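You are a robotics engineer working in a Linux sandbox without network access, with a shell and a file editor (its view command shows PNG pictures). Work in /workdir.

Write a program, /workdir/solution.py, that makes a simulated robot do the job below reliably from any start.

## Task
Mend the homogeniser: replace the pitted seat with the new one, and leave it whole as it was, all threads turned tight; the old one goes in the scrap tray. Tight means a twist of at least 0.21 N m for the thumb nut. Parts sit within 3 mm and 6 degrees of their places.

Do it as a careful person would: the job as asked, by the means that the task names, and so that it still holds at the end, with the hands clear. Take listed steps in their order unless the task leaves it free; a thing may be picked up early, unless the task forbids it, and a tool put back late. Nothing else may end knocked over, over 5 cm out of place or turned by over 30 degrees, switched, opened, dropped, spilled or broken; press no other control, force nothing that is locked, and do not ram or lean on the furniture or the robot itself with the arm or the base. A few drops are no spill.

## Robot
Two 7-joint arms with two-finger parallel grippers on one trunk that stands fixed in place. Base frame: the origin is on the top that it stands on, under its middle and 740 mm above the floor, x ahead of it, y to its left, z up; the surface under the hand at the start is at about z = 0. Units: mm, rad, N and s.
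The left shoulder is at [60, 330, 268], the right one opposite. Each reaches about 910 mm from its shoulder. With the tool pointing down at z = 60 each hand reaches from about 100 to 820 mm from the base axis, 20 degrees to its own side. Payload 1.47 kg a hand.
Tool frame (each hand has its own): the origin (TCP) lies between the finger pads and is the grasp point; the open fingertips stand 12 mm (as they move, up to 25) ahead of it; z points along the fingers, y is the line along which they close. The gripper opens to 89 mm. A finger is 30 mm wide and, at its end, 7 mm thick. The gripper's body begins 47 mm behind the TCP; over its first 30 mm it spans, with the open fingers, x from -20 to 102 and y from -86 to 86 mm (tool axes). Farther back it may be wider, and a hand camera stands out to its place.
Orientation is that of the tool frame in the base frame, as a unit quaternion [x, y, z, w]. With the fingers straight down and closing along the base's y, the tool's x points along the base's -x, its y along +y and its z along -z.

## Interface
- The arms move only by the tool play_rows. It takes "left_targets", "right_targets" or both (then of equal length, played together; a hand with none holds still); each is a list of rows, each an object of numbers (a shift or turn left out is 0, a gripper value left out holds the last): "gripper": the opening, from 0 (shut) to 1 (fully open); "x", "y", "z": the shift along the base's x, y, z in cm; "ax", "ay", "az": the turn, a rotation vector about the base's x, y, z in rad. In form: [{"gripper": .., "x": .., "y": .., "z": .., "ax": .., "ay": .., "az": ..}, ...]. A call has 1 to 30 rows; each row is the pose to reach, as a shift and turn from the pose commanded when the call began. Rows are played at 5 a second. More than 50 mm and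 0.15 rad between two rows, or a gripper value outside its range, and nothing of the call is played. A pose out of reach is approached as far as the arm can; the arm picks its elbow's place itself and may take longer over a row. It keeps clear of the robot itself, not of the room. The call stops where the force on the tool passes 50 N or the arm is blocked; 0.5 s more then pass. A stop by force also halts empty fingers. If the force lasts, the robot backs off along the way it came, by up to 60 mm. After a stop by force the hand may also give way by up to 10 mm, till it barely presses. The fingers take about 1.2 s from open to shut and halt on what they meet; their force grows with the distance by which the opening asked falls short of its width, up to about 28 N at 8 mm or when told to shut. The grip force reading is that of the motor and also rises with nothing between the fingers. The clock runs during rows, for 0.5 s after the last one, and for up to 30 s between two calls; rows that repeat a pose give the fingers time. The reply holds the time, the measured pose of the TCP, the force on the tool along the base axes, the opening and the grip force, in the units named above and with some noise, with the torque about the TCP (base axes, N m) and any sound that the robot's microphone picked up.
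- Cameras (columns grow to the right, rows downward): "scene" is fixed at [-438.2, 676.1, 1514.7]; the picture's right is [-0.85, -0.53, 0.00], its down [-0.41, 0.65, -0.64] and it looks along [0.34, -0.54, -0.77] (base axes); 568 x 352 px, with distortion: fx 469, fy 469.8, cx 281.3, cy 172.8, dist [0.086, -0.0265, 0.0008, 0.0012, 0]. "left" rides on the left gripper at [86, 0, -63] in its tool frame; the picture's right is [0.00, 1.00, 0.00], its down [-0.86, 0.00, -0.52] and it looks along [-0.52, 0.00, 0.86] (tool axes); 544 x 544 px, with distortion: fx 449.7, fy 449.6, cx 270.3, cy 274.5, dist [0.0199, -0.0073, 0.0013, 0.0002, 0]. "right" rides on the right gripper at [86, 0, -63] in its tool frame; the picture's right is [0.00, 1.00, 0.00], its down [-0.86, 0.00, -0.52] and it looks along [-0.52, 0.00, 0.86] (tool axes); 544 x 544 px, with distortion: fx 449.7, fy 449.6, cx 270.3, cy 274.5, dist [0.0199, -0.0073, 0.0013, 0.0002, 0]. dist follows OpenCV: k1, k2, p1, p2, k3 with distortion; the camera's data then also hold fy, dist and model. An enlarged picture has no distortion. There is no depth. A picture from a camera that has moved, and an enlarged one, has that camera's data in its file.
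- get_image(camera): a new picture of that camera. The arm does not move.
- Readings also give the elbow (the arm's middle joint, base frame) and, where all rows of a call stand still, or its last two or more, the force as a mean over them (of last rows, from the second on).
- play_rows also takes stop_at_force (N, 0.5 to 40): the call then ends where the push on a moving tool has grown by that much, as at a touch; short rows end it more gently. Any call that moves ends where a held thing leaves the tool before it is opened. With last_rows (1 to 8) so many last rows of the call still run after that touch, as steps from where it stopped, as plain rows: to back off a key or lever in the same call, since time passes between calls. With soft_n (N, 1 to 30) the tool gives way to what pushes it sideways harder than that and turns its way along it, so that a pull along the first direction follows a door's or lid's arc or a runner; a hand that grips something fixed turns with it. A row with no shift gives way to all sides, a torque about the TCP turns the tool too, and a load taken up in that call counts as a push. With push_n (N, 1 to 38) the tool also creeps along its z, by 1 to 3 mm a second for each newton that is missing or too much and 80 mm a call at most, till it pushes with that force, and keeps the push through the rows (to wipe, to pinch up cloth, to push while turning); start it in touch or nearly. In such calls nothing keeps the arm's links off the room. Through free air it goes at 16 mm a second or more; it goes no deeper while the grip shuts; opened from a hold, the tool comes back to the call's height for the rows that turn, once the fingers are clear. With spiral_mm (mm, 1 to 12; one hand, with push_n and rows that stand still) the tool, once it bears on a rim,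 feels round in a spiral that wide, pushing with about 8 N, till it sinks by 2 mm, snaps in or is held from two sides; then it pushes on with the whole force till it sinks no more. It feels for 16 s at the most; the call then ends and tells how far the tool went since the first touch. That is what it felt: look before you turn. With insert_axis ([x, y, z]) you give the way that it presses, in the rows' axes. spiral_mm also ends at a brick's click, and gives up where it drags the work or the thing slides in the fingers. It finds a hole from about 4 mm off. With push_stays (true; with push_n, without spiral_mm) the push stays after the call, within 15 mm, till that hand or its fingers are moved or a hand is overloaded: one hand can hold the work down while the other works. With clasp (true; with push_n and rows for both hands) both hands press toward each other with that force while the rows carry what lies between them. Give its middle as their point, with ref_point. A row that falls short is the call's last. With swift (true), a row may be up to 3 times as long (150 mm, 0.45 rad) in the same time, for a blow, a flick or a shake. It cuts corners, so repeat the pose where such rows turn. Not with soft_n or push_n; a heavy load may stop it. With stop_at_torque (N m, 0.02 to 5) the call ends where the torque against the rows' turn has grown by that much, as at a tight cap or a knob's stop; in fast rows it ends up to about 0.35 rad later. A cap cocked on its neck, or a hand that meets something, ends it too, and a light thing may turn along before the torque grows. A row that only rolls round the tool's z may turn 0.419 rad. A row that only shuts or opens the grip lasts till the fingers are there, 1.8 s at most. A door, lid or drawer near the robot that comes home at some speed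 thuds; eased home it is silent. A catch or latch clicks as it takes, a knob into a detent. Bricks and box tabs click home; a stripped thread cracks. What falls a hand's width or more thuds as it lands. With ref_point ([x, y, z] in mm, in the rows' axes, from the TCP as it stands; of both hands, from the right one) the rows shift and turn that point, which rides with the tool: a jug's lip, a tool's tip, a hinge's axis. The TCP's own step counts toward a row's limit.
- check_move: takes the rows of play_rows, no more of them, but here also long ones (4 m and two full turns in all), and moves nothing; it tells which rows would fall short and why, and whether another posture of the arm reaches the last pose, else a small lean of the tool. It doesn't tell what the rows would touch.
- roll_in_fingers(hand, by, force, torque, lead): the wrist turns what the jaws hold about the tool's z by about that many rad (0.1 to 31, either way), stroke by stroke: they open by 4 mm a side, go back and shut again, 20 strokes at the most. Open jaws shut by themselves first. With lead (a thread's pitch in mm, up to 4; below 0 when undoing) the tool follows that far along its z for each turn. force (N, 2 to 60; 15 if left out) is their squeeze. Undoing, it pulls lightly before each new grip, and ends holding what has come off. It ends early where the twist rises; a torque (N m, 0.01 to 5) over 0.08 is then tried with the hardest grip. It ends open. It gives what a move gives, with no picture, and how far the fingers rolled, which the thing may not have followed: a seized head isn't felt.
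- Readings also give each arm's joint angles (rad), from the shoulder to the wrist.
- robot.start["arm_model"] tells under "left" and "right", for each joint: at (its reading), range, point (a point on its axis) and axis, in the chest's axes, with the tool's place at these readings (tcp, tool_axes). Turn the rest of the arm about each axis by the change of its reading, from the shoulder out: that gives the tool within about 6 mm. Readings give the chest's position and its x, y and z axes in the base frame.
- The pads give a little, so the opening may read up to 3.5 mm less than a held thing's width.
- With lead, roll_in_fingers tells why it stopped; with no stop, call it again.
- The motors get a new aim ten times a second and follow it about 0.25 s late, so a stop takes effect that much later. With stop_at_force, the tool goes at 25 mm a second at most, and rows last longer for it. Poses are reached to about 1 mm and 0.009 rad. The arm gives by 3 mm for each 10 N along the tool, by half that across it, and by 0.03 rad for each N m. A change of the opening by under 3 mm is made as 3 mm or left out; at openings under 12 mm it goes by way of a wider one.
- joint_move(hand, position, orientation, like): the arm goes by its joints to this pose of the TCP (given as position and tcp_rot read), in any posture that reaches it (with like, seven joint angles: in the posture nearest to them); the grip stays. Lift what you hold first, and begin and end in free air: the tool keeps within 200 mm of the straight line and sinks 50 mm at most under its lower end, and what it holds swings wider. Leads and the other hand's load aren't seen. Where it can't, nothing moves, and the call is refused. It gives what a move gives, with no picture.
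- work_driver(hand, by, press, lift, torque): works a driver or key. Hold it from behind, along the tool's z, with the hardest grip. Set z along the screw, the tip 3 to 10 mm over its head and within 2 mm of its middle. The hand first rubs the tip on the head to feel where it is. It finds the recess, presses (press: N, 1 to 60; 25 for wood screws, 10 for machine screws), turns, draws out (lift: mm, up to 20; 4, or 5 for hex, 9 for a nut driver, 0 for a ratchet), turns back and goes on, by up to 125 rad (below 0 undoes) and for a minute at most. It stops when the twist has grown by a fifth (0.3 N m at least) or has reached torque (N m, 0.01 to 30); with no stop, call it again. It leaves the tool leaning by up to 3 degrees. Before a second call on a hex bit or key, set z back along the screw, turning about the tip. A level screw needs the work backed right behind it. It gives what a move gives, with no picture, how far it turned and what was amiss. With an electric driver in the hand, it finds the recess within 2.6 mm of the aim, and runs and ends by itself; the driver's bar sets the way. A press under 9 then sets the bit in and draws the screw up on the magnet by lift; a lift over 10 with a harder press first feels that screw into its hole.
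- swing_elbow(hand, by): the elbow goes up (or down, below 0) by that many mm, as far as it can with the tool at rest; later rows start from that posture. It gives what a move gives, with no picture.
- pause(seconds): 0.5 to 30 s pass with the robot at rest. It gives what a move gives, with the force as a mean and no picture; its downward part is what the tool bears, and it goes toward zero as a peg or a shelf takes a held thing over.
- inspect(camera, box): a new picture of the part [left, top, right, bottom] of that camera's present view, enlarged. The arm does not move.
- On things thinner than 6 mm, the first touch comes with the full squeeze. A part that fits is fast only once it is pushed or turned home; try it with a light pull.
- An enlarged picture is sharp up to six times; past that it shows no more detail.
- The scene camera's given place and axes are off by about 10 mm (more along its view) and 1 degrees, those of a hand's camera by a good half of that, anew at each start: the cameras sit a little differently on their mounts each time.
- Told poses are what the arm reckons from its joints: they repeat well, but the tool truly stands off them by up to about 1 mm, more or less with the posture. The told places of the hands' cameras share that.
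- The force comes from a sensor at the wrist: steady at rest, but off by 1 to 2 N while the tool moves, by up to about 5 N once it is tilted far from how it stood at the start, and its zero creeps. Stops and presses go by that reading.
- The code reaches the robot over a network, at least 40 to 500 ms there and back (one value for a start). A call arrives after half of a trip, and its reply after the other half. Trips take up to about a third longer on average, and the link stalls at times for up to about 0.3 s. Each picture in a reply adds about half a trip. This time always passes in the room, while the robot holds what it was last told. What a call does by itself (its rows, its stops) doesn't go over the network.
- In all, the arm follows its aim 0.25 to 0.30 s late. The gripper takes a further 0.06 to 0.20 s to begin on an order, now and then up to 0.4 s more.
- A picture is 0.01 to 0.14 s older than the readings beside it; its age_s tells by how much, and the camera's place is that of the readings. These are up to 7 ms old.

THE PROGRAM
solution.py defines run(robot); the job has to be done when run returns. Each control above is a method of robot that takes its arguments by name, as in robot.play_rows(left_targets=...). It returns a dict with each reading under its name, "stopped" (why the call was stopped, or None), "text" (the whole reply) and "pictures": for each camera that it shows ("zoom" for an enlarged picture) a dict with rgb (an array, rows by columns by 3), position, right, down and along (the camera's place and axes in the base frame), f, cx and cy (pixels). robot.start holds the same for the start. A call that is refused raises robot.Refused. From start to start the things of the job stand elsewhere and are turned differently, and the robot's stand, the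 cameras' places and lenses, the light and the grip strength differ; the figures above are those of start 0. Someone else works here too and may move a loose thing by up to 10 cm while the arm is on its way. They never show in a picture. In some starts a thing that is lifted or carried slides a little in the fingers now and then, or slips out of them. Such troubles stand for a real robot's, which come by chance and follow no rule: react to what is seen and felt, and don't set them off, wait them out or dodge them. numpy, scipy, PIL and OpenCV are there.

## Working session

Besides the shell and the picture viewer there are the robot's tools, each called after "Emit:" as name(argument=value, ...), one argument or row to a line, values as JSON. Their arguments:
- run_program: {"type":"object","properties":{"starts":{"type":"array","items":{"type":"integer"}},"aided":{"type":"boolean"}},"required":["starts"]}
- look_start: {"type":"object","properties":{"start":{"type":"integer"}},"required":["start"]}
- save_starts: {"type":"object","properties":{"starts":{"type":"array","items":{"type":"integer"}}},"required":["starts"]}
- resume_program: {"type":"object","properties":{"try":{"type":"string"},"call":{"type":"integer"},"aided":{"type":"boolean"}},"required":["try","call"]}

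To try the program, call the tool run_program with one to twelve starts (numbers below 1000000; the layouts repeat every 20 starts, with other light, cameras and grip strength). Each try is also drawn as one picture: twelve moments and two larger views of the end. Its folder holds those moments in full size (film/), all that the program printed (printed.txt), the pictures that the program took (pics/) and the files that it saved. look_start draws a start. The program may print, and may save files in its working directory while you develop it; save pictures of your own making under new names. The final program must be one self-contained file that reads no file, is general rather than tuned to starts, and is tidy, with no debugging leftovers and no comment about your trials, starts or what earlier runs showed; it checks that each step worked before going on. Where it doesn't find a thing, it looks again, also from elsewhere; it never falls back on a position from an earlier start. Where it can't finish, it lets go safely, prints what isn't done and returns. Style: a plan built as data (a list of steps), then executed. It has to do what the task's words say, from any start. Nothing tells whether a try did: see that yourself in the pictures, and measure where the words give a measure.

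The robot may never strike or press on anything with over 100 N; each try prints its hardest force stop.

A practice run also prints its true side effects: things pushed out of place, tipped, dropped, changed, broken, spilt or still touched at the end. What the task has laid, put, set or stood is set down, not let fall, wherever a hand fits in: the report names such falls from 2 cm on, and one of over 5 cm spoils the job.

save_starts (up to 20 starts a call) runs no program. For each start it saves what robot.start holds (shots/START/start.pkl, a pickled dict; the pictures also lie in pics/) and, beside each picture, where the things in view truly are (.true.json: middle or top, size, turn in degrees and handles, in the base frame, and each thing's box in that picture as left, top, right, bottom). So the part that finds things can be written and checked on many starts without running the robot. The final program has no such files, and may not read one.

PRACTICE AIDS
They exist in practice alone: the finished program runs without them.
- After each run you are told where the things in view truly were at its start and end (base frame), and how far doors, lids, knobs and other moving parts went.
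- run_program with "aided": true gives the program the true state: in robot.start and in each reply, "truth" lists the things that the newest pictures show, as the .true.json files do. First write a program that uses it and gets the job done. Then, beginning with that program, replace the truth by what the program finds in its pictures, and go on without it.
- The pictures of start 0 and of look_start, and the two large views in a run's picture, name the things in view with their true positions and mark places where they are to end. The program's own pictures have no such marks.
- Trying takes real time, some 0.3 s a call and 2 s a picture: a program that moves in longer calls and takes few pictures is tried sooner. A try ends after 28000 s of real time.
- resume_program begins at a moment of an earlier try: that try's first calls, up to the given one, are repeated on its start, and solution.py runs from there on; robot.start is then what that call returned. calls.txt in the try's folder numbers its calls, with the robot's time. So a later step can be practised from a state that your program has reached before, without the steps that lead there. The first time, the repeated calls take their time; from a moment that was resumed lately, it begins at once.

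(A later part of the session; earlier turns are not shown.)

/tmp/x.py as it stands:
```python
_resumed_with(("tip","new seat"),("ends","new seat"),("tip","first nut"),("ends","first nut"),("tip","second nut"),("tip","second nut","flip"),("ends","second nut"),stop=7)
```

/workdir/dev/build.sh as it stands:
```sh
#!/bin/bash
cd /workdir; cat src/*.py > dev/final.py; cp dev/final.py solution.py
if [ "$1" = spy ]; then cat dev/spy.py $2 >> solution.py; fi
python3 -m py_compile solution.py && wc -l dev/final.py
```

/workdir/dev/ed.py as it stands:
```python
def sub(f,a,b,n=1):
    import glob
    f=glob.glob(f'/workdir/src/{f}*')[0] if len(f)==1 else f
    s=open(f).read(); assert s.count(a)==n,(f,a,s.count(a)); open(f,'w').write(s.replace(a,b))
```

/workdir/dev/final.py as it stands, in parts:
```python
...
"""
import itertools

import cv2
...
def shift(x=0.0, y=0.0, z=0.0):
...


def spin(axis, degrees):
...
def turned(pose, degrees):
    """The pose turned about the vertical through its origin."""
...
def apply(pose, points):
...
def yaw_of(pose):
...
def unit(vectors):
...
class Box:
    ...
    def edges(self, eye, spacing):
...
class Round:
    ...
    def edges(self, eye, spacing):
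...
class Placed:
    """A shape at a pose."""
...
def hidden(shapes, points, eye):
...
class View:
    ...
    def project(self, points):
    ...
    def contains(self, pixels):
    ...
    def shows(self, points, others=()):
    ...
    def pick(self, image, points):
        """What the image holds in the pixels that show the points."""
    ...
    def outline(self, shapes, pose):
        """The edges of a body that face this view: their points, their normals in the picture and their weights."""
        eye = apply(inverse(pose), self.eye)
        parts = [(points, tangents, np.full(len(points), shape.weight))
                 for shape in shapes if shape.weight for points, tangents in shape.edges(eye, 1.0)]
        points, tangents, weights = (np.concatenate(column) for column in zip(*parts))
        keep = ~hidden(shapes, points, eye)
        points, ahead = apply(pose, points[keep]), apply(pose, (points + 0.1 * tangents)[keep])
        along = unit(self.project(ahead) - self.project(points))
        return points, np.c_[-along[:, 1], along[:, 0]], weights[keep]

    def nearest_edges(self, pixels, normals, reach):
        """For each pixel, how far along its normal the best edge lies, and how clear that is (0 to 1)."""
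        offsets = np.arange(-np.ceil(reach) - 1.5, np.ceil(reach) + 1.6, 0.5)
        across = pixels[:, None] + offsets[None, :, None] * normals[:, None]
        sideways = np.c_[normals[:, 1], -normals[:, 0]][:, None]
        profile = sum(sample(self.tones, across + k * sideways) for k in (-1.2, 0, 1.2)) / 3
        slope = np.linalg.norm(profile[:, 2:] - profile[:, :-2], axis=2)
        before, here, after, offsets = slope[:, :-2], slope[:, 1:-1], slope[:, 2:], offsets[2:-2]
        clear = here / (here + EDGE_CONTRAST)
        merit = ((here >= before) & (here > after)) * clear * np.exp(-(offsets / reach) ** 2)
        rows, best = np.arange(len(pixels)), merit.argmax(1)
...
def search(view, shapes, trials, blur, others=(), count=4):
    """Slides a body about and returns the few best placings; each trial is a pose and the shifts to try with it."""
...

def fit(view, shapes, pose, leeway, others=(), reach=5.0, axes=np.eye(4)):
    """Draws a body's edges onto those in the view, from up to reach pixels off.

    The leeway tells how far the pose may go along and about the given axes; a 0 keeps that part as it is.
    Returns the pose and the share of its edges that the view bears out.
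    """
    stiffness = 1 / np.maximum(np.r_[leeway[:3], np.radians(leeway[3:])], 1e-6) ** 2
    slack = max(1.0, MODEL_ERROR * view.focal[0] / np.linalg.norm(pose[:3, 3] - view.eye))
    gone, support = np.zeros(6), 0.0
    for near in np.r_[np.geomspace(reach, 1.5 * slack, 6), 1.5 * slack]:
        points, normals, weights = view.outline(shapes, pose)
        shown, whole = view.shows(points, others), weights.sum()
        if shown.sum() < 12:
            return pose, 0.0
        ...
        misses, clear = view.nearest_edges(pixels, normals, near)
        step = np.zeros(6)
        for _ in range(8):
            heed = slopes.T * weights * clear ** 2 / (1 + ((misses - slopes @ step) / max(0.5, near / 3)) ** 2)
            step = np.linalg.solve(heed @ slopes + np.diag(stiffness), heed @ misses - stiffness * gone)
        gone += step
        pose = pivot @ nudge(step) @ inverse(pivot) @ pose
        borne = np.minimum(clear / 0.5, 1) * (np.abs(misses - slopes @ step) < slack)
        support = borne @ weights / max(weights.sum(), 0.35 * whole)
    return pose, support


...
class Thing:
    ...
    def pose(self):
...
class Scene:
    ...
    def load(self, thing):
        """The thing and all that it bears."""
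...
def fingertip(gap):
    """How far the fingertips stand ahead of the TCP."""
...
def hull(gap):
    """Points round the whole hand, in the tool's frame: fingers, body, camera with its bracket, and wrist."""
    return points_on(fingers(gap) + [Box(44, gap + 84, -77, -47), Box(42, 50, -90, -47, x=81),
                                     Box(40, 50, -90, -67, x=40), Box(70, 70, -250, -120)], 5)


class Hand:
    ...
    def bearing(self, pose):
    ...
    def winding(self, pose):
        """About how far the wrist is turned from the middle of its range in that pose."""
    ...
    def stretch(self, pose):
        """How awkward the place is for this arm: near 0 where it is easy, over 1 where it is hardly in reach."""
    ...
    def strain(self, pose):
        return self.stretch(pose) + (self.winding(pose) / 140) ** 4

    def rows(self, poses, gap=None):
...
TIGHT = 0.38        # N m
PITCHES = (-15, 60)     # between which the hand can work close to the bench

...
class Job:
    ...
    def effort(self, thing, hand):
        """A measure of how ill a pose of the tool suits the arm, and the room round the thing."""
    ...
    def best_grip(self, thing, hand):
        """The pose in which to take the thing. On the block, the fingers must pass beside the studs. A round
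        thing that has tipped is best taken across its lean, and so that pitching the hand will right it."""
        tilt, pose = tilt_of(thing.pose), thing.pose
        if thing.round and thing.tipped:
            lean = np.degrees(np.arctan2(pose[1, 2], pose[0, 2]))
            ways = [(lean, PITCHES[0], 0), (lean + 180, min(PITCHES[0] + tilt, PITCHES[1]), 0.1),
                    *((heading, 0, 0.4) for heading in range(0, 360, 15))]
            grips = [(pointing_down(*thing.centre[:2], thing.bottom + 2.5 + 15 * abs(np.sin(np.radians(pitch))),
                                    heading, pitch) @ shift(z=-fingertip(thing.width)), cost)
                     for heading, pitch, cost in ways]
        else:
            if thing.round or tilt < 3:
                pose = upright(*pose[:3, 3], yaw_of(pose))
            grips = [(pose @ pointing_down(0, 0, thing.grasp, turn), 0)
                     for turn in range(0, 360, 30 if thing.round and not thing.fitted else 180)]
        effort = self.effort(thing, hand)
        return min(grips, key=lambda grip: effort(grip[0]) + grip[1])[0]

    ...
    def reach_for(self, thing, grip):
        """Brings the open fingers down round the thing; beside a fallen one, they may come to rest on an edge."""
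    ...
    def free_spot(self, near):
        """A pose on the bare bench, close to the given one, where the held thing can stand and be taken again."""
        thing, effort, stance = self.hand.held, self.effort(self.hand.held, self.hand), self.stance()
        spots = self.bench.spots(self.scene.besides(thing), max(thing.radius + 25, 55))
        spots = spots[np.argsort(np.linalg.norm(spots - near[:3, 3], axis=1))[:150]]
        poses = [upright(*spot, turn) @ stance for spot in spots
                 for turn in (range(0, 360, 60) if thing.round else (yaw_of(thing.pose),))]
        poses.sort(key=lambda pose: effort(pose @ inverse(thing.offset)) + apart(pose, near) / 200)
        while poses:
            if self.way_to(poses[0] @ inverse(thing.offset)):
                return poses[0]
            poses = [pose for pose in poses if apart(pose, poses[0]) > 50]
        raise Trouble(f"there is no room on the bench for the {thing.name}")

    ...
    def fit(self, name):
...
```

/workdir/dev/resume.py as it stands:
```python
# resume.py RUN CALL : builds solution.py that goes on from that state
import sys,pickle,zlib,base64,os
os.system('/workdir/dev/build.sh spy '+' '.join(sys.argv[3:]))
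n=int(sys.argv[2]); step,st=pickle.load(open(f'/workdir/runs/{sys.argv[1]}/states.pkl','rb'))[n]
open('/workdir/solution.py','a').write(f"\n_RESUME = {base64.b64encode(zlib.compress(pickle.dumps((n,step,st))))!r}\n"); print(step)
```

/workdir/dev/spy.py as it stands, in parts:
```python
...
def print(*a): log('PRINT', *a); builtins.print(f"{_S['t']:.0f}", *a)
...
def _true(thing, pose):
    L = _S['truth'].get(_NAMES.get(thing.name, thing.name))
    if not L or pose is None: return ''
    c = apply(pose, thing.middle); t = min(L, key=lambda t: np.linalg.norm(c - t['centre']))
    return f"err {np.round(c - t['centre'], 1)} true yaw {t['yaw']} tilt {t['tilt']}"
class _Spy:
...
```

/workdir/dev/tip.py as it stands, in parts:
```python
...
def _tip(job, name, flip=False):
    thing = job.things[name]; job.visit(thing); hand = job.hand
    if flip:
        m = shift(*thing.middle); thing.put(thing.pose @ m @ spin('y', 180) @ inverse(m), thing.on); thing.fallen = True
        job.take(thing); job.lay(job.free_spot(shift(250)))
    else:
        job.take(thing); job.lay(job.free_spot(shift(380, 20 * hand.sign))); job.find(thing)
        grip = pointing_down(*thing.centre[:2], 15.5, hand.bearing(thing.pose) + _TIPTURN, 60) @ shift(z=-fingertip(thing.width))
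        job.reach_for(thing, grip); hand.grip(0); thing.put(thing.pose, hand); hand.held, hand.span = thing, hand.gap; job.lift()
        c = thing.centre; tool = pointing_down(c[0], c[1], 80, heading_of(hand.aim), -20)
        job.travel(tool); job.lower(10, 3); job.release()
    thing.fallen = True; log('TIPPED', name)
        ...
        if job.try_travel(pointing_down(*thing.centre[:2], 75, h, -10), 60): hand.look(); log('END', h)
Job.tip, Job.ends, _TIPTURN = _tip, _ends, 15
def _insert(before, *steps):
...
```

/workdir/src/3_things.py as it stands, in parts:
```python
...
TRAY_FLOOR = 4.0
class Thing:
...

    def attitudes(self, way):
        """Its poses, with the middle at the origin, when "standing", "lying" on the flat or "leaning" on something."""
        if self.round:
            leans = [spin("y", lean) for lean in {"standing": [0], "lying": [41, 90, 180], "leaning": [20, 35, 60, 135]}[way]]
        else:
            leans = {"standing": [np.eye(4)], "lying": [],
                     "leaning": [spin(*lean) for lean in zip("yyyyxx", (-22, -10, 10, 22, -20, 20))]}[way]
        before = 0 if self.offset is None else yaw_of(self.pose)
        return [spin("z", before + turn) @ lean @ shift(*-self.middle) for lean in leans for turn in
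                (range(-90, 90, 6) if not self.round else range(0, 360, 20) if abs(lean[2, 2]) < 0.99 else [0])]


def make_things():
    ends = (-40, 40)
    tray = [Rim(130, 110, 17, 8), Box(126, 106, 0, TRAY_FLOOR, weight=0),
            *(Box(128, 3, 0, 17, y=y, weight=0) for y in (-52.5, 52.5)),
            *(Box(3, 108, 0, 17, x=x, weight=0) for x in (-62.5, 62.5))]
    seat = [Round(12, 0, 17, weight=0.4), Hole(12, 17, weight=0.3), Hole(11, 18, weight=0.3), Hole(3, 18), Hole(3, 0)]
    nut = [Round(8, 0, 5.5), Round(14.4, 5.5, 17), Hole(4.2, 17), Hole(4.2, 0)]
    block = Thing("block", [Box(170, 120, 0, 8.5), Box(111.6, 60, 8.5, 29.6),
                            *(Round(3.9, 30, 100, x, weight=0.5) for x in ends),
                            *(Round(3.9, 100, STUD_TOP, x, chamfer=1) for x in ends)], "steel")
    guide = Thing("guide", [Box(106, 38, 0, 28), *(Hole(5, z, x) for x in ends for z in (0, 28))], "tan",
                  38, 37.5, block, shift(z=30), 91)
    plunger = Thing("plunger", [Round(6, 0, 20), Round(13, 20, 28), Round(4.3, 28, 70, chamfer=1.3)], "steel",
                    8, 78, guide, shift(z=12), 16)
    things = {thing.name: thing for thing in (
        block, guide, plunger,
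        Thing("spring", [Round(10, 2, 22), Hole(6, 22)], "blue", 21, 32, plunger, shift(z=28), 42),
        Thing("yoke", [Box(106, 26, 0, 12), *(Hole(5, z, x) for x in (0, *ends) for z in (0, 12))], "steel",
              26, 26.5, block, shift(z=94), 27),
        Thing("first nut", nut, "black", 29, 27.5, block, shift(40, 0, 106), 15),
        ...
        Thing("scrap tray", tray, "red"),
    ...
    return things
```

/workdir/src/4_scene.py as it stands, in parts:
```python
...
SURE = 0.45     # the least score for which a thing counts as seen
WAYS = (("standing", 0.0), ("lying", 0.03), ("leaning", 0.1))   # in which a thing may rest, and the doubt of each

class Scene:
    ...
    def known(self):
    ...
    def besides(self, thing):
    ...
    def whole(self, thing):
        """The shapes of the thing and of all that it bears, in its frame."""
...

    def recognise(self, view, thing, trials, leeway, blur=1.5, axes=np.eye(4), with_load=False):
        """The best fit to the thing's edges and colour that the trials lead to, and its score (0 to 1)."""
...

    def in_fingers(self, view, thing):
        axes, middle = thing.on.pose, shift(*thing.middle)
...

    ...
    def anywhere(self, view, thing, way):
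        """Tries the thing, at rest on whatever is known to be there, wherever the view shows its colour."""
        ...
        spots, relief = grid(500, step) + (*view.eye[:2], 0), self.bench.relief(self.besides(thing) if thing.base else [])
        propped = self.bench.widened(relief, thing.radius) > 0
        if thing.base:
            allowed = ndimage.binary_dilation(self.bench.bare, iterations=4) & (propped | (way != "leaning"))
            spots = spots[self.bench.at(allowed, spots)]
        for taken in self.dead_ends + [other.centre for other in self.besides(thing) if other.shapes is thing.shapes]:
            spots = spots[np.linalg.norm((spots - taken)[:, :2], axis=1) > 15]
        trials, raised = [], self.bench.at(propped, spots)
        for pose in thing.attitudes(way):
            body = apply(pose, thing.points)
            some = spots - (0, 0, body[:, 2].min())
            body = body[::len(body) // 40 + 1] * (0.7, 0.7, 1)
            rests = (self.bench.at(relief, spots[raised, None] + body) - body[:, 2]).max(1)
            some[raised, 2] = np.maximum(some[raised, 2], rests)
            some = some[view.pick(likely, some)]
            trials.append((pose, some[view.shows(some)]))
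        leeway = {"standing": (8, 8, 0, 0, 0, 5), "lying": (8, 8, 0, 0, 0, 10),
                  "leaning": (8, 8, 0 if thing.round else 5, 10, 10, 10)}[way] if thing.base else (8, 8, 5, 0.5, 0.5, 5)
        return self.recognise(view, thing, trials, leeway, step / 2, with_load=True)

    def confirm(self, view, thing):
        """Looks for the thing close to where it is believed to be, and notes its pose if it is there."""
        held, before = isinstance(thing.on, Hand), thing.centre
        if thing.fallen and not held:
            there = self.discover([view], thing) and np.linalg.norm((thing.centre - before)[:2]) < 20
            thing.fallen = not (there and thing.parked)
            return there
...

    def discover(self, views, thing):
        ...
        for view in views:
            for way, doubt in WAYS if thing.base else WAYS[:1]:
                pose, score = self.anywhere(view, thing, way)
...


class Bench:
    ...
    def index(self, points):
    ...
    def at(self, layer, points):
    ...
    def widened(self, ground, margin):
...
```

View /workdir/runs/021_start39/film.png

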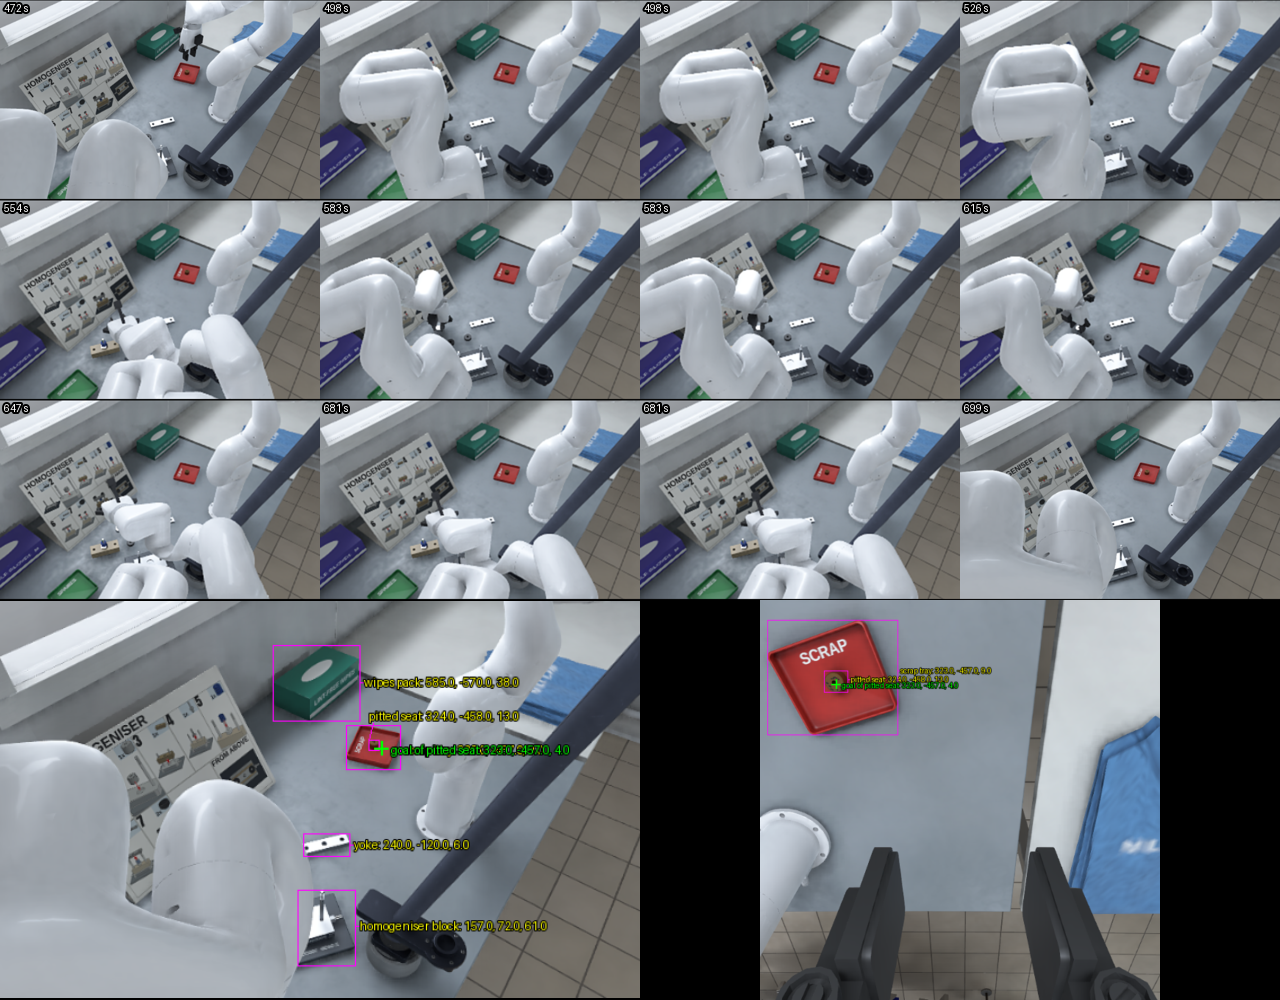

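```bash
cd /workdir; grep -m1 -o "the left wrist leant.*" runs/021_start39/log.txt; grep -v "^[0-9]* tip" runs/021_start39/printed.txt | head -5 | cut -c1-300; python3 - <<'E'
import pickle,numpy as np
from scipy.spatial.transform import Rotation as R
s=pickle.load(open('/workdir/shots/0/start.pkl','rb')) if __import__('os').path.exists('/workdir/shots/0/start.pkl') else None
m=s['arm_model']['left']; print(type(m), m.keys() if isinstance(m,dict) else '')
J=m['joints'] if 'joints' in m else m
tcp=np.array(m['tcp']); A=np.array(m['tool_axes'])
for j in J: print(np.round(np.degrees(j['at'])),np.round(np.degrees(j['range'])),np.round(A@(np.array(j['point'])-tcp)),np.round(A@np.array(j['axis']),2))
E
```

```text
the left wrist leant on something, up to 50 N', 'hardest press of base, trunk or arm so far: 49 N']
699 Not done: tip new seat; ends new seat; tip first nut; ends first nut; tip second nut; tip second nut flip; ends second nut; fit new seat; fit guide; fit plunger; fit spring; fit yoke; fit second nut; fit first nut
<class 'dict'> dict_keys(['at', 'range', 'point', 'axis', 'slides', 'tcp', 'tool_axes'])Traceback (most recent call last):
  File "<stdin>", line 7, in <module>
TypeError: string indices must be integers, not 'str'
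```

```bash
cd /workdir; python3 - <<'E'
import pickle,numpy as np
s=pickle.load(open('/workdir/shots/0/start.pkl','rb'))
m=s['arm_model']['left']
tcp=np.array(m['tcp']); A=np.array(m['tool_axes']); print(tcp,A)
for k in range(7): print(np.round(np.degrees(m['at'][k])),np.round(np.degrees(m['range'][k])),np.round(np.array(m['point'][k])-tcp),np.round(m['axis'][k],2))
E
python3 - <<'E'
import cv2,glob,numpy as np
f=sorted(glob.glob('/workdir/runs/021_start39/film/*'))
cv2.imwrite('/workdir/pics/a.png',np.hstack([cv2.imread(f[k]) for k in (4,9)]))
E
```

```text
[461.9 -30.   24.5] [[-1.e+00 -7.e-04 -4.e-04]
 [-7.e-04  1.e+00 -6.e-04]
 [ 4.e-04 -6.e-04 -1.e+00]]
31.0 [-175.  175.] [-402.  360.  -24.] [ 0.  0. -1.]
12.0 [-116.  118.] [-402.  360.  -24.] [0.51 0.86 0.  ]
13.0 [-175.  175.] [-348.  328.  262.] [-0.18  0.11 -0.98]
91.0 [ -3. 181.] [-311.  293.  251.] [ 0.68  0.73 -0.05]
-3.0 [-175.  175.] [-55.  53. 247.] [-0.7   0.67  0.23]
77.0 [-95. 178.] [-55.  53. 247.] [ 0.69  0.72 -0.  ]
-136.0 [-175.  175.] [ -0.   0. 150.] [-0.  0.  1.]
```

View /workdir/pics/a.png

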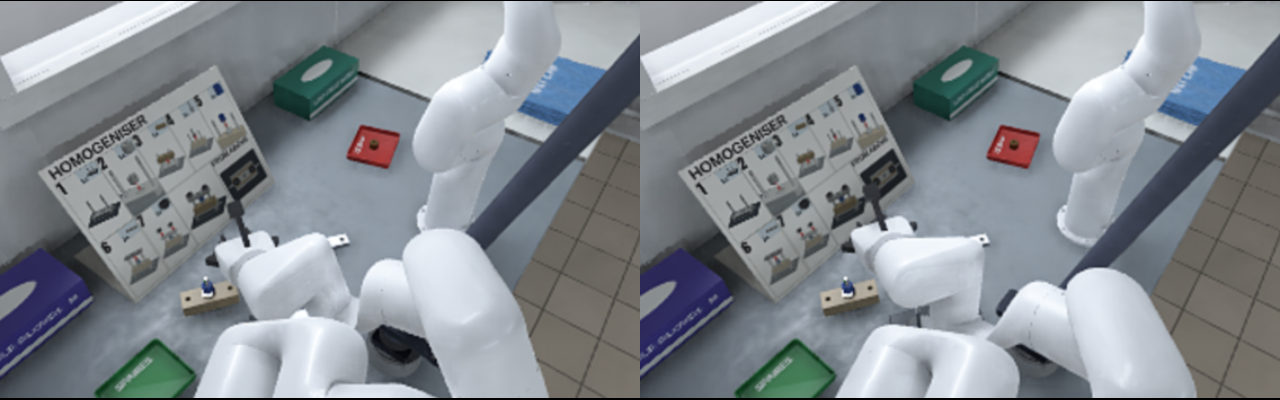

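```bash
cd /workdir; cat > /tmp/p.py <<'E'
import sys; sys.path.insert(0,'dev')
from ed import sub
sub('5','''        return self.stretch(pose) + (self.winding(pose) / 140) ** 4
''','''        """The stretch, the winding, and how far the fingers point away from the arm, which lets the wrist hang low."""
        slant = pose[:2, 2]
        outward = max(0, slant @ unit((pose - self.shoulder)[:2, 3])) * np.linalg.norm(slant)
        return self.stretch(pose) + (self.winding(pose) / 140) ** 4 + (outward / 0.35) ** 4
''')
sub('5','Box(70, 70, -250, -120)','Box(80, 80, -250, -120)')
sub('6','PITCHES = (-15, 60) ','PITCHES = (-20, 55) ')
sub('6','min(PITCHES[0] + tilt, PITCHES[1]), 0.1),','min(PITCHES[0] + tilt, 30), 0.1),')
sub('6','(heading, 0, 0.4) for','(heading, 0, 0.6) for')
sub('6','range(0, 360, 60) if thing.round else (yaw','range(0, 360, 30) if thing.round else (yaw')
sub('dev/tip.py','hand.bearing(thing.pose) + _TIPTURN, 60)','hand.bearing(thing.pose) + _TIPTURN * hand.sign, 55)')
sub('dev/tip.py','_ends, 15','_ends, 85')
sub('dev/tip.py','shift(380, 20 * hand.sign)','shift(340, -20 * hand.sign)')
sub('dev/tip.py','''        job.reach_for(thing, grip)''','''        grip = min((turned(grip @ shift(z=fingertip(thing.width)), t) @ shift(z=-fingertip(thing.width)) for t in range(0, 360, 15)), key=job.effort(thing, hand))
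        job.reach_for(thing, grip)''')
E
python3 /tmp/p.py; cat dev/tip.py /tmp/x.py > /tmp/extra.py; python3 dev/resume.py 019_start39 274 /tmp/extra.py
```

```text
1386 dev/final.py
('fit', 'new seat')
```

Emit:
resume_program(
  try="019_start39",
  call=274,
  aided=true,
)

```text
start 39: the program ran to its end; ended at 1018 s after 335 calls; force stops 0; side effects: none; picture: runs/022_start39/film.png
truly, at the start (base frame, mm): homogeniser block middle [157.0, 72.0, 61.0], turned -126.0 degrees; new seat middle [300.0, 306.0, 13.0], turned -93.0 degrees; valve guide middle [157.0, 72.0, 44.0], turned -126.0 degrees; valve plunger middle [157.0, 73.0, 77.0], turned -126.0 degrees; valve spring middle [157.0, 72.0, 82.0], turned -127.0 degrees; yoke middle [157.0, 73.0, 100.0], turned -126.0 degrees; thumb nut middle [181.0, 105.0, 114.0], turned -126.0 degrees; thumb nut middle [133.0, 40.0, 114.0], turned -126.0 degrees; scrap top [323.0, -457.0, 4.0], turned -73.0 degrees; leaflet middle [545.0, -1.0, 133.0], turned -91.0 degrees; scrap tray middle [323.0, -457.0, 9.0], turned -73.0 degrees; spares tray middle [308.0, 305.0, 9.0], turned -93.0 degrees
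truly, at the end (base frame, mm): homogeniser block middle [157.0, 72.0, 61.0], turned -126.0 degrees; new seat middle [331.0, -19.0, 12.0], turned 109.0 degrees; valve guide middle [340.0, 120.0, 14.0], turned -127.0 degrees; yoke middle [240.0, -120.0, 6.0], turned -126.0 degrees; thumb nut middle [350.0, 17.0, 14.0], turned -65.0 degrees; thumb nut middle [259.0, -6.0, 9.0], turned 158.0 degrees; pitted seat middle [324.0, -458.0, 13.0], turned 167.0 degrees; scrap top [323.0, -457.0, 4.0], turned -73.0 degrees; scrap tray middle [323.0, -457.0, 9.0], turned -73.0 degrees; wipes pack middle [585.0, -570.0, 38.0], turned -90.0 degrees
617 tip first nut: something is in the way where the first nut is to stand
776 tip second nut: something is in the way where the second nut is to stand
809 tip second nut: something is in the way where the second nut is to stand
973 fit new seat: the right hand has no way to [  6.  51. 130.]
999 fit new seat: the left hand has no way to [  6.  51. 130.]
1004 fit new seat: the left hand has no way to [  6.  51. 130.]
1008 fit new seat: the left hand has no way to [  6.  51. 130.]
1013 fit new seat: the left hand has no way to [  6.  51. 130.]
1018 Not done: fit new seat; fit guide; fit plunger; fit spring; fit yoke; fit second nut; fit first nut
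```

```bash
cd /workdir; grep -v "#\|state at\|CHECK" runs/022_start39/log.txt | sed 's/true yaw/ty/' | tr -s ' ' | cut -c1-120 | sed -n '1,200p' | awk '!/see block/' | head -90
```

```text
 480.6 look 0
 480.6 see spares tray 0.81 (304.4,305.1,0.0 y87.4 t0.0) err [-3.6 0.1 -0.5] ty -93.0 tilt 0 
 480.6 see new seat 0.79 (299.3,305.4,4.0 y87.4 t0.0) err [-0.7 -0.6 0. ] ty -93.0 tilt 0 
 494.0 look 1
 494.0 see new seat 0.86 (339.9,-19.1,30.1 y-60.3 t0.3) err [-0.1 1.9 0.1] ty -150.0 tilt 0 HELD
 501.6 look 2
 501.6 see new seat 0.72 (340.4,-20.8,-0.0 y-60.0 t0.0) err [-0.6 1.2 -0. ] ty -150.0 tilt 0 
 529.0 TIPPED new seat
 534.4 look 3
 534.4 see new seat 0.45 (180.5,56.4,29.6 y-68.5 t0.0) err [-150.5 81.4 26.6] ty -72.0 tilt 90 
 534.4 see new seat 0.58 (179.2,76.5,41.6 y-126.1 t90.0) err [-146.2 108.6 29.6] ty -72.0 tilt 90 
 534.4 see new seat 0.45 (208.4,59.8,21.1 y131.4 t38.2) err [-127.2 88. 16.2] ty -72.0 tilt 90 
 534.4 see new seat 0.23 (156.6,71.9,29.9 y53.5 t0.0) err [-174.4 96.9 26.9] ty -72.0 tilt 90 
 534.4 see new seat 0.45 (180.5,56.4,29.6 y-126.1 t0.0) err [-150.5 81.4 26.6] ty -72.0 tilt 90 
 534.4 see new seat 0.64 (177.7,77.7,41.6 y-136.4 t90.0) err [-147.8 109.9 29.6] ty -72.0 tilt 90 
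 534.4 see new seat 0.85 (187.8,33.2,15.4 y134.0 t34.9) err [-147.4 61.3 10.8] ty -72.0 tilt 90 
 534.4 see new seat 0.23 (156.6,71.9,29.9 y53.5 t0.0) err [-174.4 96.9 26.9] ty -72.0 tilt 90 
 552.9 look 4
 552.9 see new seat 0.43 (165.7,63.1,29.6 y134.0 t0.0) err [-165.3 88.1 26.6] ty -72.0 tilt 90 
 552.9 see new seat 0.45 (127.1,19.0,41.6 y37.0 t90.0) err [-199.2 51.7 29.6] ty -72.0 tilt 90 
 552.9 see new seat 0.59 (214.6,67.0,29.5 y134.0 t57.7) err [-121.7 97.5 22.3] ty -72.0 tilt 90 
 552.9 see new seat 0.43 (157.1,72.6,14.7 y53.5 t0.0) err [-173.9 97.6 11.7] ty -72.0 tilt 90 
 552.9 see new seat 0.44 (165.7,63.1,29.6 y134.0 t0.0) err [-165.3 88.1 26.6] ty -72.0 tilt 90 
 552.9 see new seat 0.47 (127.8,18.7,41.6 y33.5 t90.0) err [-198.5 51.3 29.6] ty -72.0 tilt 90 
 552.9 see new seat 0.59 (214.7,67.0,29.5 y134.0 t57.9) err [-121.7 97.5 22.3] ty -72.0 tilt 90 
 552.9 see new seat 0.43 (157.1,72.6,14.7 y53.5 t0.0) err [-173.9 97.6 11.7] ty -72.0 tilt 90 
 572.2 look 5
 572.2 see new seat 0.49 (166.5,64.8,29.6 y134.0 t0.0) err [-164.5 89.8 26.6] ty -72.0 tilt 90 
 572.2 see new seat 0.11 (185.4,131.7,41.6 y73.7 t90.0) err [-152.1 150.4 29.6] ty -72.0 tilt 90 
 572.2 see new seat 0.66 (204.4,52.8,29.5 y134.0 t60.8) err [-132.1 83.4 21.9] ty -72.0 tilt 90 
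 572.2 see new seat 0.42 (157.2,72.7,14.5 y53.5 t0.0) err [-173.8 97.7 11.5] ty -72.0 tilt 90 
 592.0 look 6
 592.0 END 134.68198665507796
 601.6 look 7
 601.6 END 314.68198665507794
 604.2 look 8
 604.2 see first nut 0.88 (239.9,-18.6,-0.0 y66.5 t0.0) err [-0.1 1.4 -0.5] ty -68.0 tilt 0 
 614.5 look 9
 614.5 see first nut 0.85 (339.8,-19.8,30.9 y-59.9 t0.6) err [-1.2 1.2 0.4] ty -75.0 tilt 0 HELD
 617.2 PRINT tip first nut: something is in the way where the first nut is to stand
 617.2 STEP free_hand cpu 47
 623.7 look 10
 623.7 see first nut 0.88 (360.2,20.4,30.4 y-60.1 t0.2) err [-0.8 1.4 -0.1] ty -75.0 tilt 1 HELD
 635.0 look 11
 635.0 see first nut 0.88 (360.9,19.3,0.0 y-60.0 t0.0) err [-0.1 1.3 -0.5] ty -75.0 tilt 0 
 650.3 look 12
 650.3 see first nut 0.86 (359.4,20.9,28.8 y-60.3 t0.3) err [-0.6 1.9 -0.7] ty -76.0 tilt 1 HELD
 659.2 look 13
 659.2 see first nut 0.87 (361.2,19.1,-0.0 y-60.0 t0.0) err [ 0.2 1.1 -0.5] ty -76.0 tilt 0 
 688.7 TIPPED first nut
 696.8 look 14
 696.8 see first nut 0.39 (350.8,18.7,0.0 y-64.3 t0.0) err [ 0.8 1.7 -5.5] ty -64.0 tilt 90 
 696.8 see first nut 0.65 (222.3,27.5,5.3 y144.0 t41.0) err [-62.2 -9.2 2.7] ty 81.0 tilt 0 
 696.8 see first nut 0.49 (217.7,32.5,22.2 y155.5 t139.8) err [-57.6 -10.2 6.7] ty 81.0 tilt 0 
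 696.8 see first nut 0.00 
 696.8 see first nut 0.40 (350.8,18.6,0.0 y144.0 t0.0) err [ 0.8 1.6 -5.5] ty -64.0 tilt 90 
 696.8 see first nut 0.65 (222.0,27.1,5.3 y144.0 t41.0) err [-62.5 -9.6 2.7] ty 81.0 tilt 0 
 696.8 see first nut 0.49 (219.6,35.0,22.2 y144.0 t138.7) err [-55.8 -8.3 6.8] ty 81.0 tilt 0 
 696.8 see first nut 0.00 
 708.9 look 15
 708.9 see first nut 0.46 (344.3,20.3,0.0 y144.0 t0.0) err [-5.7 3.3 -5.5] ty -64.0 tilt 90 
 708.9 see first nut 0.30 (188.8,34.9,25.4 y143.0 t41.0) err [-95.7 -1.8 22.8] ty 81.0 tilt 0 
 708.9 see first nut 0.61 (255.8,74.7,11.4 y144.0 t62.4) err [-30.3 39.1 6.3] ty 81.0 tilt 0 
 708.9 see first nut 0.00 
 708.9 see first nut 0.38 (344.3,20.3,0.0 y144.0 t0.0) err [-5.7 3.3 -5.5] ty -64.0 tilt 90 
 708.9 see first nut 0.30 (175.9,17.2,25.4 y142.9 t41.0) err [-108.6 -19.4 22.8] ty 81.0 tilt 0 
 708.9 see first nut 0.61 (255.8,74.7,11.4 y144.1 t62.4) err [-30.3 39.2 6.3] ty 81.0 tilt 0 
 708.9 see first nut 0.00 
 726.4 look 16
 726.4 see first nut 0.27 (212.1,119.8,8.5 y144.1 t0.0) err [-67.9 79.8 8. ] ty 81.0 tilt 0 
 726.4 see first nut 0.41 (209.5,121.1,13.8 y138.6 t41.0) err [-74.7 84.8 11.2] ty 81.0 tilt 0 
 726.4 see first nut 0.59 (249.9,83.3,18.2 y143.9 t62.9) err [-36.3 47.7 13.1] ty 81.0 tilt 0 
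 726.4 see first nut 0.09 (180.9,104.8,103.6 y53.5 t0.0) err [-99.1 64.8 103.1] ty 81.0 tilt 0 
 744.8 look 17
 744.8 END 144.22918234272834
 754.3 look 18
 754.3 END 324.22918234272834
 758.9 look 19
 758.9 see second nut 0.85 (279.7,41.1,-0.0 y55.7 t0.0) err [-0.3 1.1 -0.5] ty 81.0 tilt 0 
 772.7 look 20
 772.7 see second nut 0.86 (299.2,-18.8,29.1 y-60.2 t0.7) err [-0.9 2.2 -0.4] ty 115.0 tilt 0 HELD
 775.6 PRINT tip second nut: something is in the way where the second nut is to stand
 775.6 STEP free_hand cpu 84
 780.0 look 21
 780.0 see second nut 0.81 (280.3,19.8,30.8 y-60.3 t0.4) err [-0.6 0.8 0.3] ty 115.0 tilt 1 HELD
 790.5 look 22
 790.5 see second nut 0.83 (280.5,20.8,0.0 y-60.0 t0.0) err [-0.5 0.8 -0.5] ty 115.0 tilt 0 
 806.0 look 23
 806.0 see second nut 0.82 (359.7,20.0,29.3 y-60.3 t0.5) err [-0.3 2.1 -0.2] ty 115.0 tilt 1 HELD
 808.6 PRINT tip second nut: something is in the way where the second nut is to stand
```

```bash
cd /workdir; python3 dev/show.py 022_start39 2 1.2 3 14 2>&1 | tail -3
```

```text
(no output)
```

View /workdir/pics/a.png

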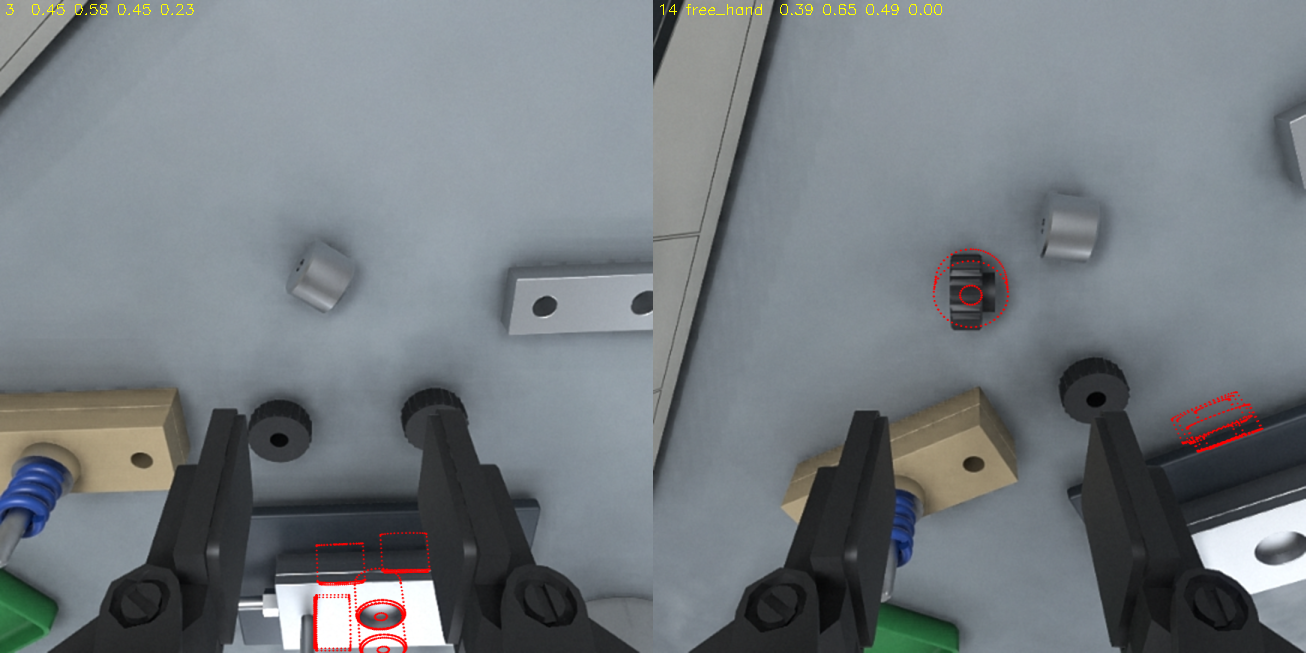

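```bash
cd /workdir; python3 dev/t11.py bias 'runs/019_start2[478]' > /tmp/b0.txt; cat > /tmp/p.py <<'E'
import sys; sys.path.insert(0,'dev')
from ed import sub
sub('0','import itertools\n','import copy\nimport itertools\n')
sub('2','''        along = unit(self.project(ahead) - self.project(points))
        return points, np.c_[-along[:, 1], along[:, 0]], weights[keep]
''','''        along = unit(self.project(ahead) - self.project(points))
        lengths = np.linalg.norm(np.cross(unit(ahead - points), unit(points - self.eye)), axis=1)
        return points, np.c_[-along[:, 1], along[:, 0]], weights[keep] * lengths

    def without(self, shapes):
        """The view with the edges of the shapes, and of the fingers, rubbed out."""
        rubbed, view = np.zeros(self.rgb.shape[:2], bool), copy.copy(self)
        points = np.vstack([points for shape in (*shapes, *self.screens) for points, _ in shape.edges(self.eye, 0.3)])
        pixels = self.project(points[~hidden([*shapes, *self.screens], points, self.eye)])
        rubbed[tuple(np.rint(pixels[self.contains(pixels)]).astype(int).T[::-1])] = True
        view.grain = self.grain * ~ndimage.binary_dilation(rubbed, iterations=3)[..., None]
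        return view
''')
sub('2','''def fit(view, shapes, pose, leeway, others=(), reach=5.0, axes=np.eye(4)):''','''def fit(view, shapes, pose, leeway, others, reach, axes, least_shown):''')
sub('2','''    Returns the pose and the share of its edges that the view bears out.
''','''    Returns the pose and the share of its edges that the view bears out. Hidden edges do not count against it,
    as long as the share least_shown is left.
''')
sub('2','0.35 * whole','least_shown * whole')
s=open('src/3_things.py').read()
def cut(a,b,new):
    global s
    i=s.index(a); j=s.index(b,i); s=s[:i]+new+s[j:]
cut('    def attitudes','def make_things','''    def attitudes(self, way):
        """Its poses, with the middle at the origin, when "standing" or "lying" on the flat, or "perched" on others."""
        if self.round:
            leans = [("y", lean) for lean in {"standing": [0], "lying": [41, 90, 180],
                                              "perched": [0, 20, 40, 65, 90, 135, 180]}[way]]
        else:
            leans = {"standing": [("y", 0)], "lying": [],
                     "perched": list(zip("yyyyyxx", (-22, -10, 0, 10, 22, -20, 20)))}[way]
        before = 0 if self.offset is None else yaw_of(self.pose)
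        return [spin("z", before + turn) @ spin(axis, lean) @ shift(*-self.middle) for axis, lean in leans
                for turn in (range(-90, 90, 6) if not self.round else range(0, 360, 20) if lean % 180 else [0])]


''')
open('src/3_things.py','w').write(s)
s=open('src/4_scene.py').read()
cut('    def recognise','    def in_fingers','''    def shapes_of(self, things):
        return [Placed(shape, thing.pose) for thing in things for shape in thing.shapes]

    def recognise(self, view, thing, trials, leeway, blur=1.5, axes=np.eye(4), with_load=False):
        """The best fit to the thing's edges and colour that the trials lead to, and its score (0 to 1)."""
        shapes = self.whole(thing) if with_load else thing.shapes
        others = self.shapes_of(other for other in (self.besides(thing) if with_load else self.known())
                                if other is not thing)
        coloured, best = view.coloured(thing.colour), (None, 0.0)
        for pose in search(view, shapes, trials, blur, others):
            pose, support = fit(view, shapes, pose, leeway, others, 2 + 2 * blur, axes, 0.6 if with_load else 0.35)
            core = apply(pose, thing.core)
            core = core[view.shows(core, others)]
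            share = view.pick(coloured, core).sum() / max(len(core), 1)
            best = max(best, (pose, support * min(1.0, share / 0.5)), key=lambda item: item[1])
        return best

''')
cut('        propped = self','    def confirm','''        if thing.base:
            spots = spots[self.bench.at(ndimage.binary_dilation(self.bench.bare, iterations=4), spots)]
        if way == "perched":
            spots = spots[self.bench.at(self.bench.widened(relief, thing.radius) > TRAY_FLOOR, spots)]
        for taken in self.dead_ends + [other.centre for other in self.besides(thing) if other.shapes is thing.shapes]:
            spots = spots[np.linalg.norm((spots - taken)[:, :2], axis=1) > 15]
        trials, ground = [], self.bench.at(relief, spots)
        for pose in thing.attitudes(way):
            body = apply(pose, thing.points)
            some = spots + np.outer(ground - body[:, 2].min(), (0, 0, 1))
            if way == "perched":
                body = body[::len(body) // 40 + 1] * (0.7, 0.7, 1)
                some[:, 2] = np.maximum(some[:, 2], (self.bench.at(relief, spots[:, None] + body) - body[:, 2]).max(1))
            some = some[view.pick(likely, some) & ((ground <= TRAY_FLOOR) | (way == "perched"))]
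            trials.append((pose, some[view.shows(some)]))
        if not thing.base:
            leeway = (8, 8, 5, 0.5, 0.5, 5)
        elif way == "perched":
            leeway = (8, 8, 0 if thing.round else 5, 10, 10, 10)
        else:
            leeway = (8, 8, 0, 0, 0, 10)
        return self.recognise(view, thing, trials, leeway, step / 2, with_load=True)

''')
cut('            for way, doubt in WAYS','            if thing.base:\n                pose, score = self.on_base','''            unexplained = view.without(self.shapes_of(self.besides(thing)))
            for way, doubt in WAYS if thing.base else WAYS[:1]:
                pose, score = self.anywhere(unexplained, thing, way)
                if score and (way != "perched" or apply(pose, thing.points)[:, 2].min() > -2.5):
                    finds.append((score - doubt, pose, None))
''')
s=s.replace('("leaning", 0.1)','("perched", 0.1)')
open('src/4_scene.py','w').write(s)
E
python3 /tmp/p.py; dev/build.sh spy;  python3 dev/t11.py bias 'runs/019_start2[478]' > /tmp/b1.txt; paste -d'\n' /tmp/b0.txt /tmp/b1.txt | tr -s ' '
sed -i "s/print(a,f'{t:.1f}s',.*/print(a[4:],f'{t:.0f}s',' | '.join('-' if p is None else f'{s:.2f} t{tilt_of(p):.0f} e{np.linalg.norm(true_of(e,th,p)[0]):.0f}' for p,s in got),' true',true_of(e,th,th.pose)[1]['tilt'])/" dev/t17.py
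python3 dev/t17.py "019_start20:29:pitted seat" "019_start20:30:pitted seat" "019_start20:31:pitted seat" "019_start20:27:pitted seat" "019_start20:31:new seat" "022_start39:3:new seat" "022_start39:4:new seat" "022_start39:5:new seat" "022_start39:14:new seat" "022_start39:14:first nut" "022_start39:15:first nut" "022_start39:16:first nut"
```

```text
1407 dev/final.py
block loose 82 score [0.61 0.77 0.84] err [ 0.19 -0.02 -0.5 ] sd [0.55 0.46 0. ]
block loose 82 score [0.57 0.76 0.86] err [ 0.15 -0.02 -0.5 ] sd [0.61 0.47 0. ]
guide fitted 12 score [0.94 0.94 0.95] err [-0.09 -0.03 -0.9 ] sd [0.25 0.31 0.35]
guide fitted 12 score [0.94 0.95 0.95] err [ 0.02 -0.03 -0.69] sd [0.25 0.33 0.41]
guide held 6 score [0.9 0.93 0.98] err [-0.96 -0.06 -0.55] sd [0.41 0.44 0.34]
guide held 6 score [0.91 0.94 0.98] err [-0.95 -0.06 -0.58] sd [0.42 0.44 0.38]
guide loose 6 score [0.82 0.83 0.91] err [ 0.12 -0.09 -0. ] sd [0.32 0.48 0. ]
guide loose 6 score [0.82 0.85 0.91] err [ 0.18 -0.09 -0. ] sd [0.34 0.48 0. ]
new seat fitted 3 score [0.65 0.68 0.78] err [-0.04 -0.34 0.15] sd [0.43 0.44 0.36]
new seat fitted 3 score [0.68 0.7 0.78] err [-0.04 -0.34 0.16] sd [0.43 0.44 0.36]
new seat held 3 score [0.8 0.81 0.84] err [-1.51 -0.14 -1.07] sd [0.68 0.29 0.61]
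new seat held 3 score [0.8 0.81 0.83] err [-1.51 -0.14 -1.07] sd [0.76 0.28 0.7 ]
new seat loose 3 score [0.68 0.69 0.72] err [0.15 0.07 0. ] sd [0.58 0.3 0. ]
new seat loose 3 score [0.69 0.7 0.74] err [0.15 0.07 0. ] sd [0.58 0.3 0. ]
nut fitted 40 score [0.57 0.71 0.76] err [0.11 0.31 0.44] sd [0.54 0.3 0.84]
nut fitted 40 score [0.54 0.7 0.75] err [0.03 0.31 0.33] sd [0.68 0.3 0.88]
nut held 12 score [0.81 0.82 0.86] err [-0.88 0. -0.28] sd [0.55 0.53 0.46]
nut held 12 score [0.81 0.82 0.88] err [-0.92 -0. -0.32] sd [0.57 0.53 0.48]
nut loose 13 score [0.84 0.85 0.88] err [-0.05 0.07 -0.5 ] sd [0.39 0.5 0. ]
nut loose 13 score [0.86 0.89 0.91] err [-0.06 0.07 -0.5 ] sd [0.39 0.5 0. ]
pitted seat fitted 3 score [0.77 0.77 0.8 ] err [ 0.09 0.29 -0.17] sd [0.5 0.37 0.36]
pitted seat fitted 3 score [0.78 0.79 0.82] err [ 0.07 0.28 -0.17] sd [0.51 0.38 0.36]
pitted seat held 3 score [0.95 0.96 0.97] err [-1.72 0.23 -1.1 ] sd [0.52 0.34 0.43]
pitted seat held 3 score [0.95 0.96 0.97] err [-1.71 0.22 -1.09] sd [0.5 0.34 0.41]
pitted seat loose 3 score [0.92 0.92 0.93] err [-0.24 0.05 0. ] sd [0.38 0.28 0. ]
pitted seat loose 3 score [0.91 0.91 0.91] err [-0.24 0.05 0. ] sd [0.39 0.27 0. ]
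plunger fitted 6 score [0.72 0.73 0.78] err [-0.07 0.17 0.28] sd [0.14 0.34 0.6 ]
plunger fitted 6 score [0.73 0.73 0.78] err [-0.04 0.16 0.35] sd [0.16 0.34 0.63]
scrap tray loose 6 score [0.72 0.72 0.85] err [ 0.89 0.15 -0.5 ] sd [0.69 0.38 0. ]
scrap tray loose 6 score [0.71 0.71 0.85] err [ 0.89 0.15 -0.5 ] sd [0.69 0.38 0. ]
spares tray loose 3 score [0.75 0.75 0.75] err [ 0.88 -0.33 -0.5 ] sd [0.76 0.3 0.01]
spares tray loose 3 score [0.74 0.74 0.74] err [ 0.89 -0.32 -0.5 ] sd [0.76 0.3 0.01]
spring fitted 3 score [0.7 0.7 0.72] err [-0.07 0.09 0.61] sd [0.16 0.4 0.4 ]
spring fitted 3 score [0.66 0.67 0.68] err [-0.07 0.08 0.59] sd [0.18 0.42 0.41]
yoke fitted 9 score [0.77 0.8 0.85] err [-0.66 0.15 -1.31] sd [0.38 0.25 0.43]
yoke fitted 9 score [0.78 0.8 0.87] err [-0.63 0.15 -1.24] sd [0.37 0.26 0.43]
yoke held 6 score [0.86 0.87 0.9 ] err [-0.97 0.1 -0.61] sd [0.49 0.61 0.37]
yoke held 6 score [0.87 0.88 0.91] err [-0.89 0.19 -0.56] sd [0.46 0.7 0.27]
yoke loose 6 score [0.83 0.84 0.86] err [ 0.03 -0.02 0. ] sd [0.33 0.37 0. ]
yoke loose 6 score [0.83 0.85 0.86] err [ 0.03 -0.02 0. ] sd [0.33 0.37 0. ]
start20:29:pitted seat 3s - | - | 0.73 t37 e7 | 0.30 t0 e5  true 35
start20:30:pitted seat 3s - | - | 0.78 t37 e3 | 0.37 t0 e6  true 35
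start20:31:pitted seat 3s - | - | 0.70 t70 e6 | 0.39 t0 e3  true 35
start20:27:pitted seat 3s - | - | 0.69 t6 e6 | 0.76 t0 e1  true 0
start20:31:new seat 14s 0.33 t0 e376 | 0.71 t90 e309 | 0.82 t93 e288 | -  true 0
start39:3:new seat 8s 0.34 t0 e5 | 0.51 t41 e114 | 0.79 t35 e155 | 0.25 t0 e200  true 90
start39:4:new seat 8s - | - | 0.81 t68 e130 | 0.45 t0 e200  true 90
start39:5:new seat 9s 0.28 t0 e91 | 0.51 t41 e247 | 0.80 t70 e130 | 0.43 t0 e200  true 90
start39:14:new seat 6s 0.30 t0 e5 | 0.36 t90 e10 | 0.80 t36 e155 | 0.25 t0 e198  true 90
start39:14:first nut 5s 0.43 t0 e6 | 0.38 t41 e3 | 0.56 t42 e60 | -  true 0
start39:15:first nut 8s 0.22 t0 e12 | 0.25 t41 e175 | 0.40 t40 e156 | -  true 0
start39:16:first nut 6s - | - | 0.41 t131 e109 | 0.10 t0 e157  true 0
```

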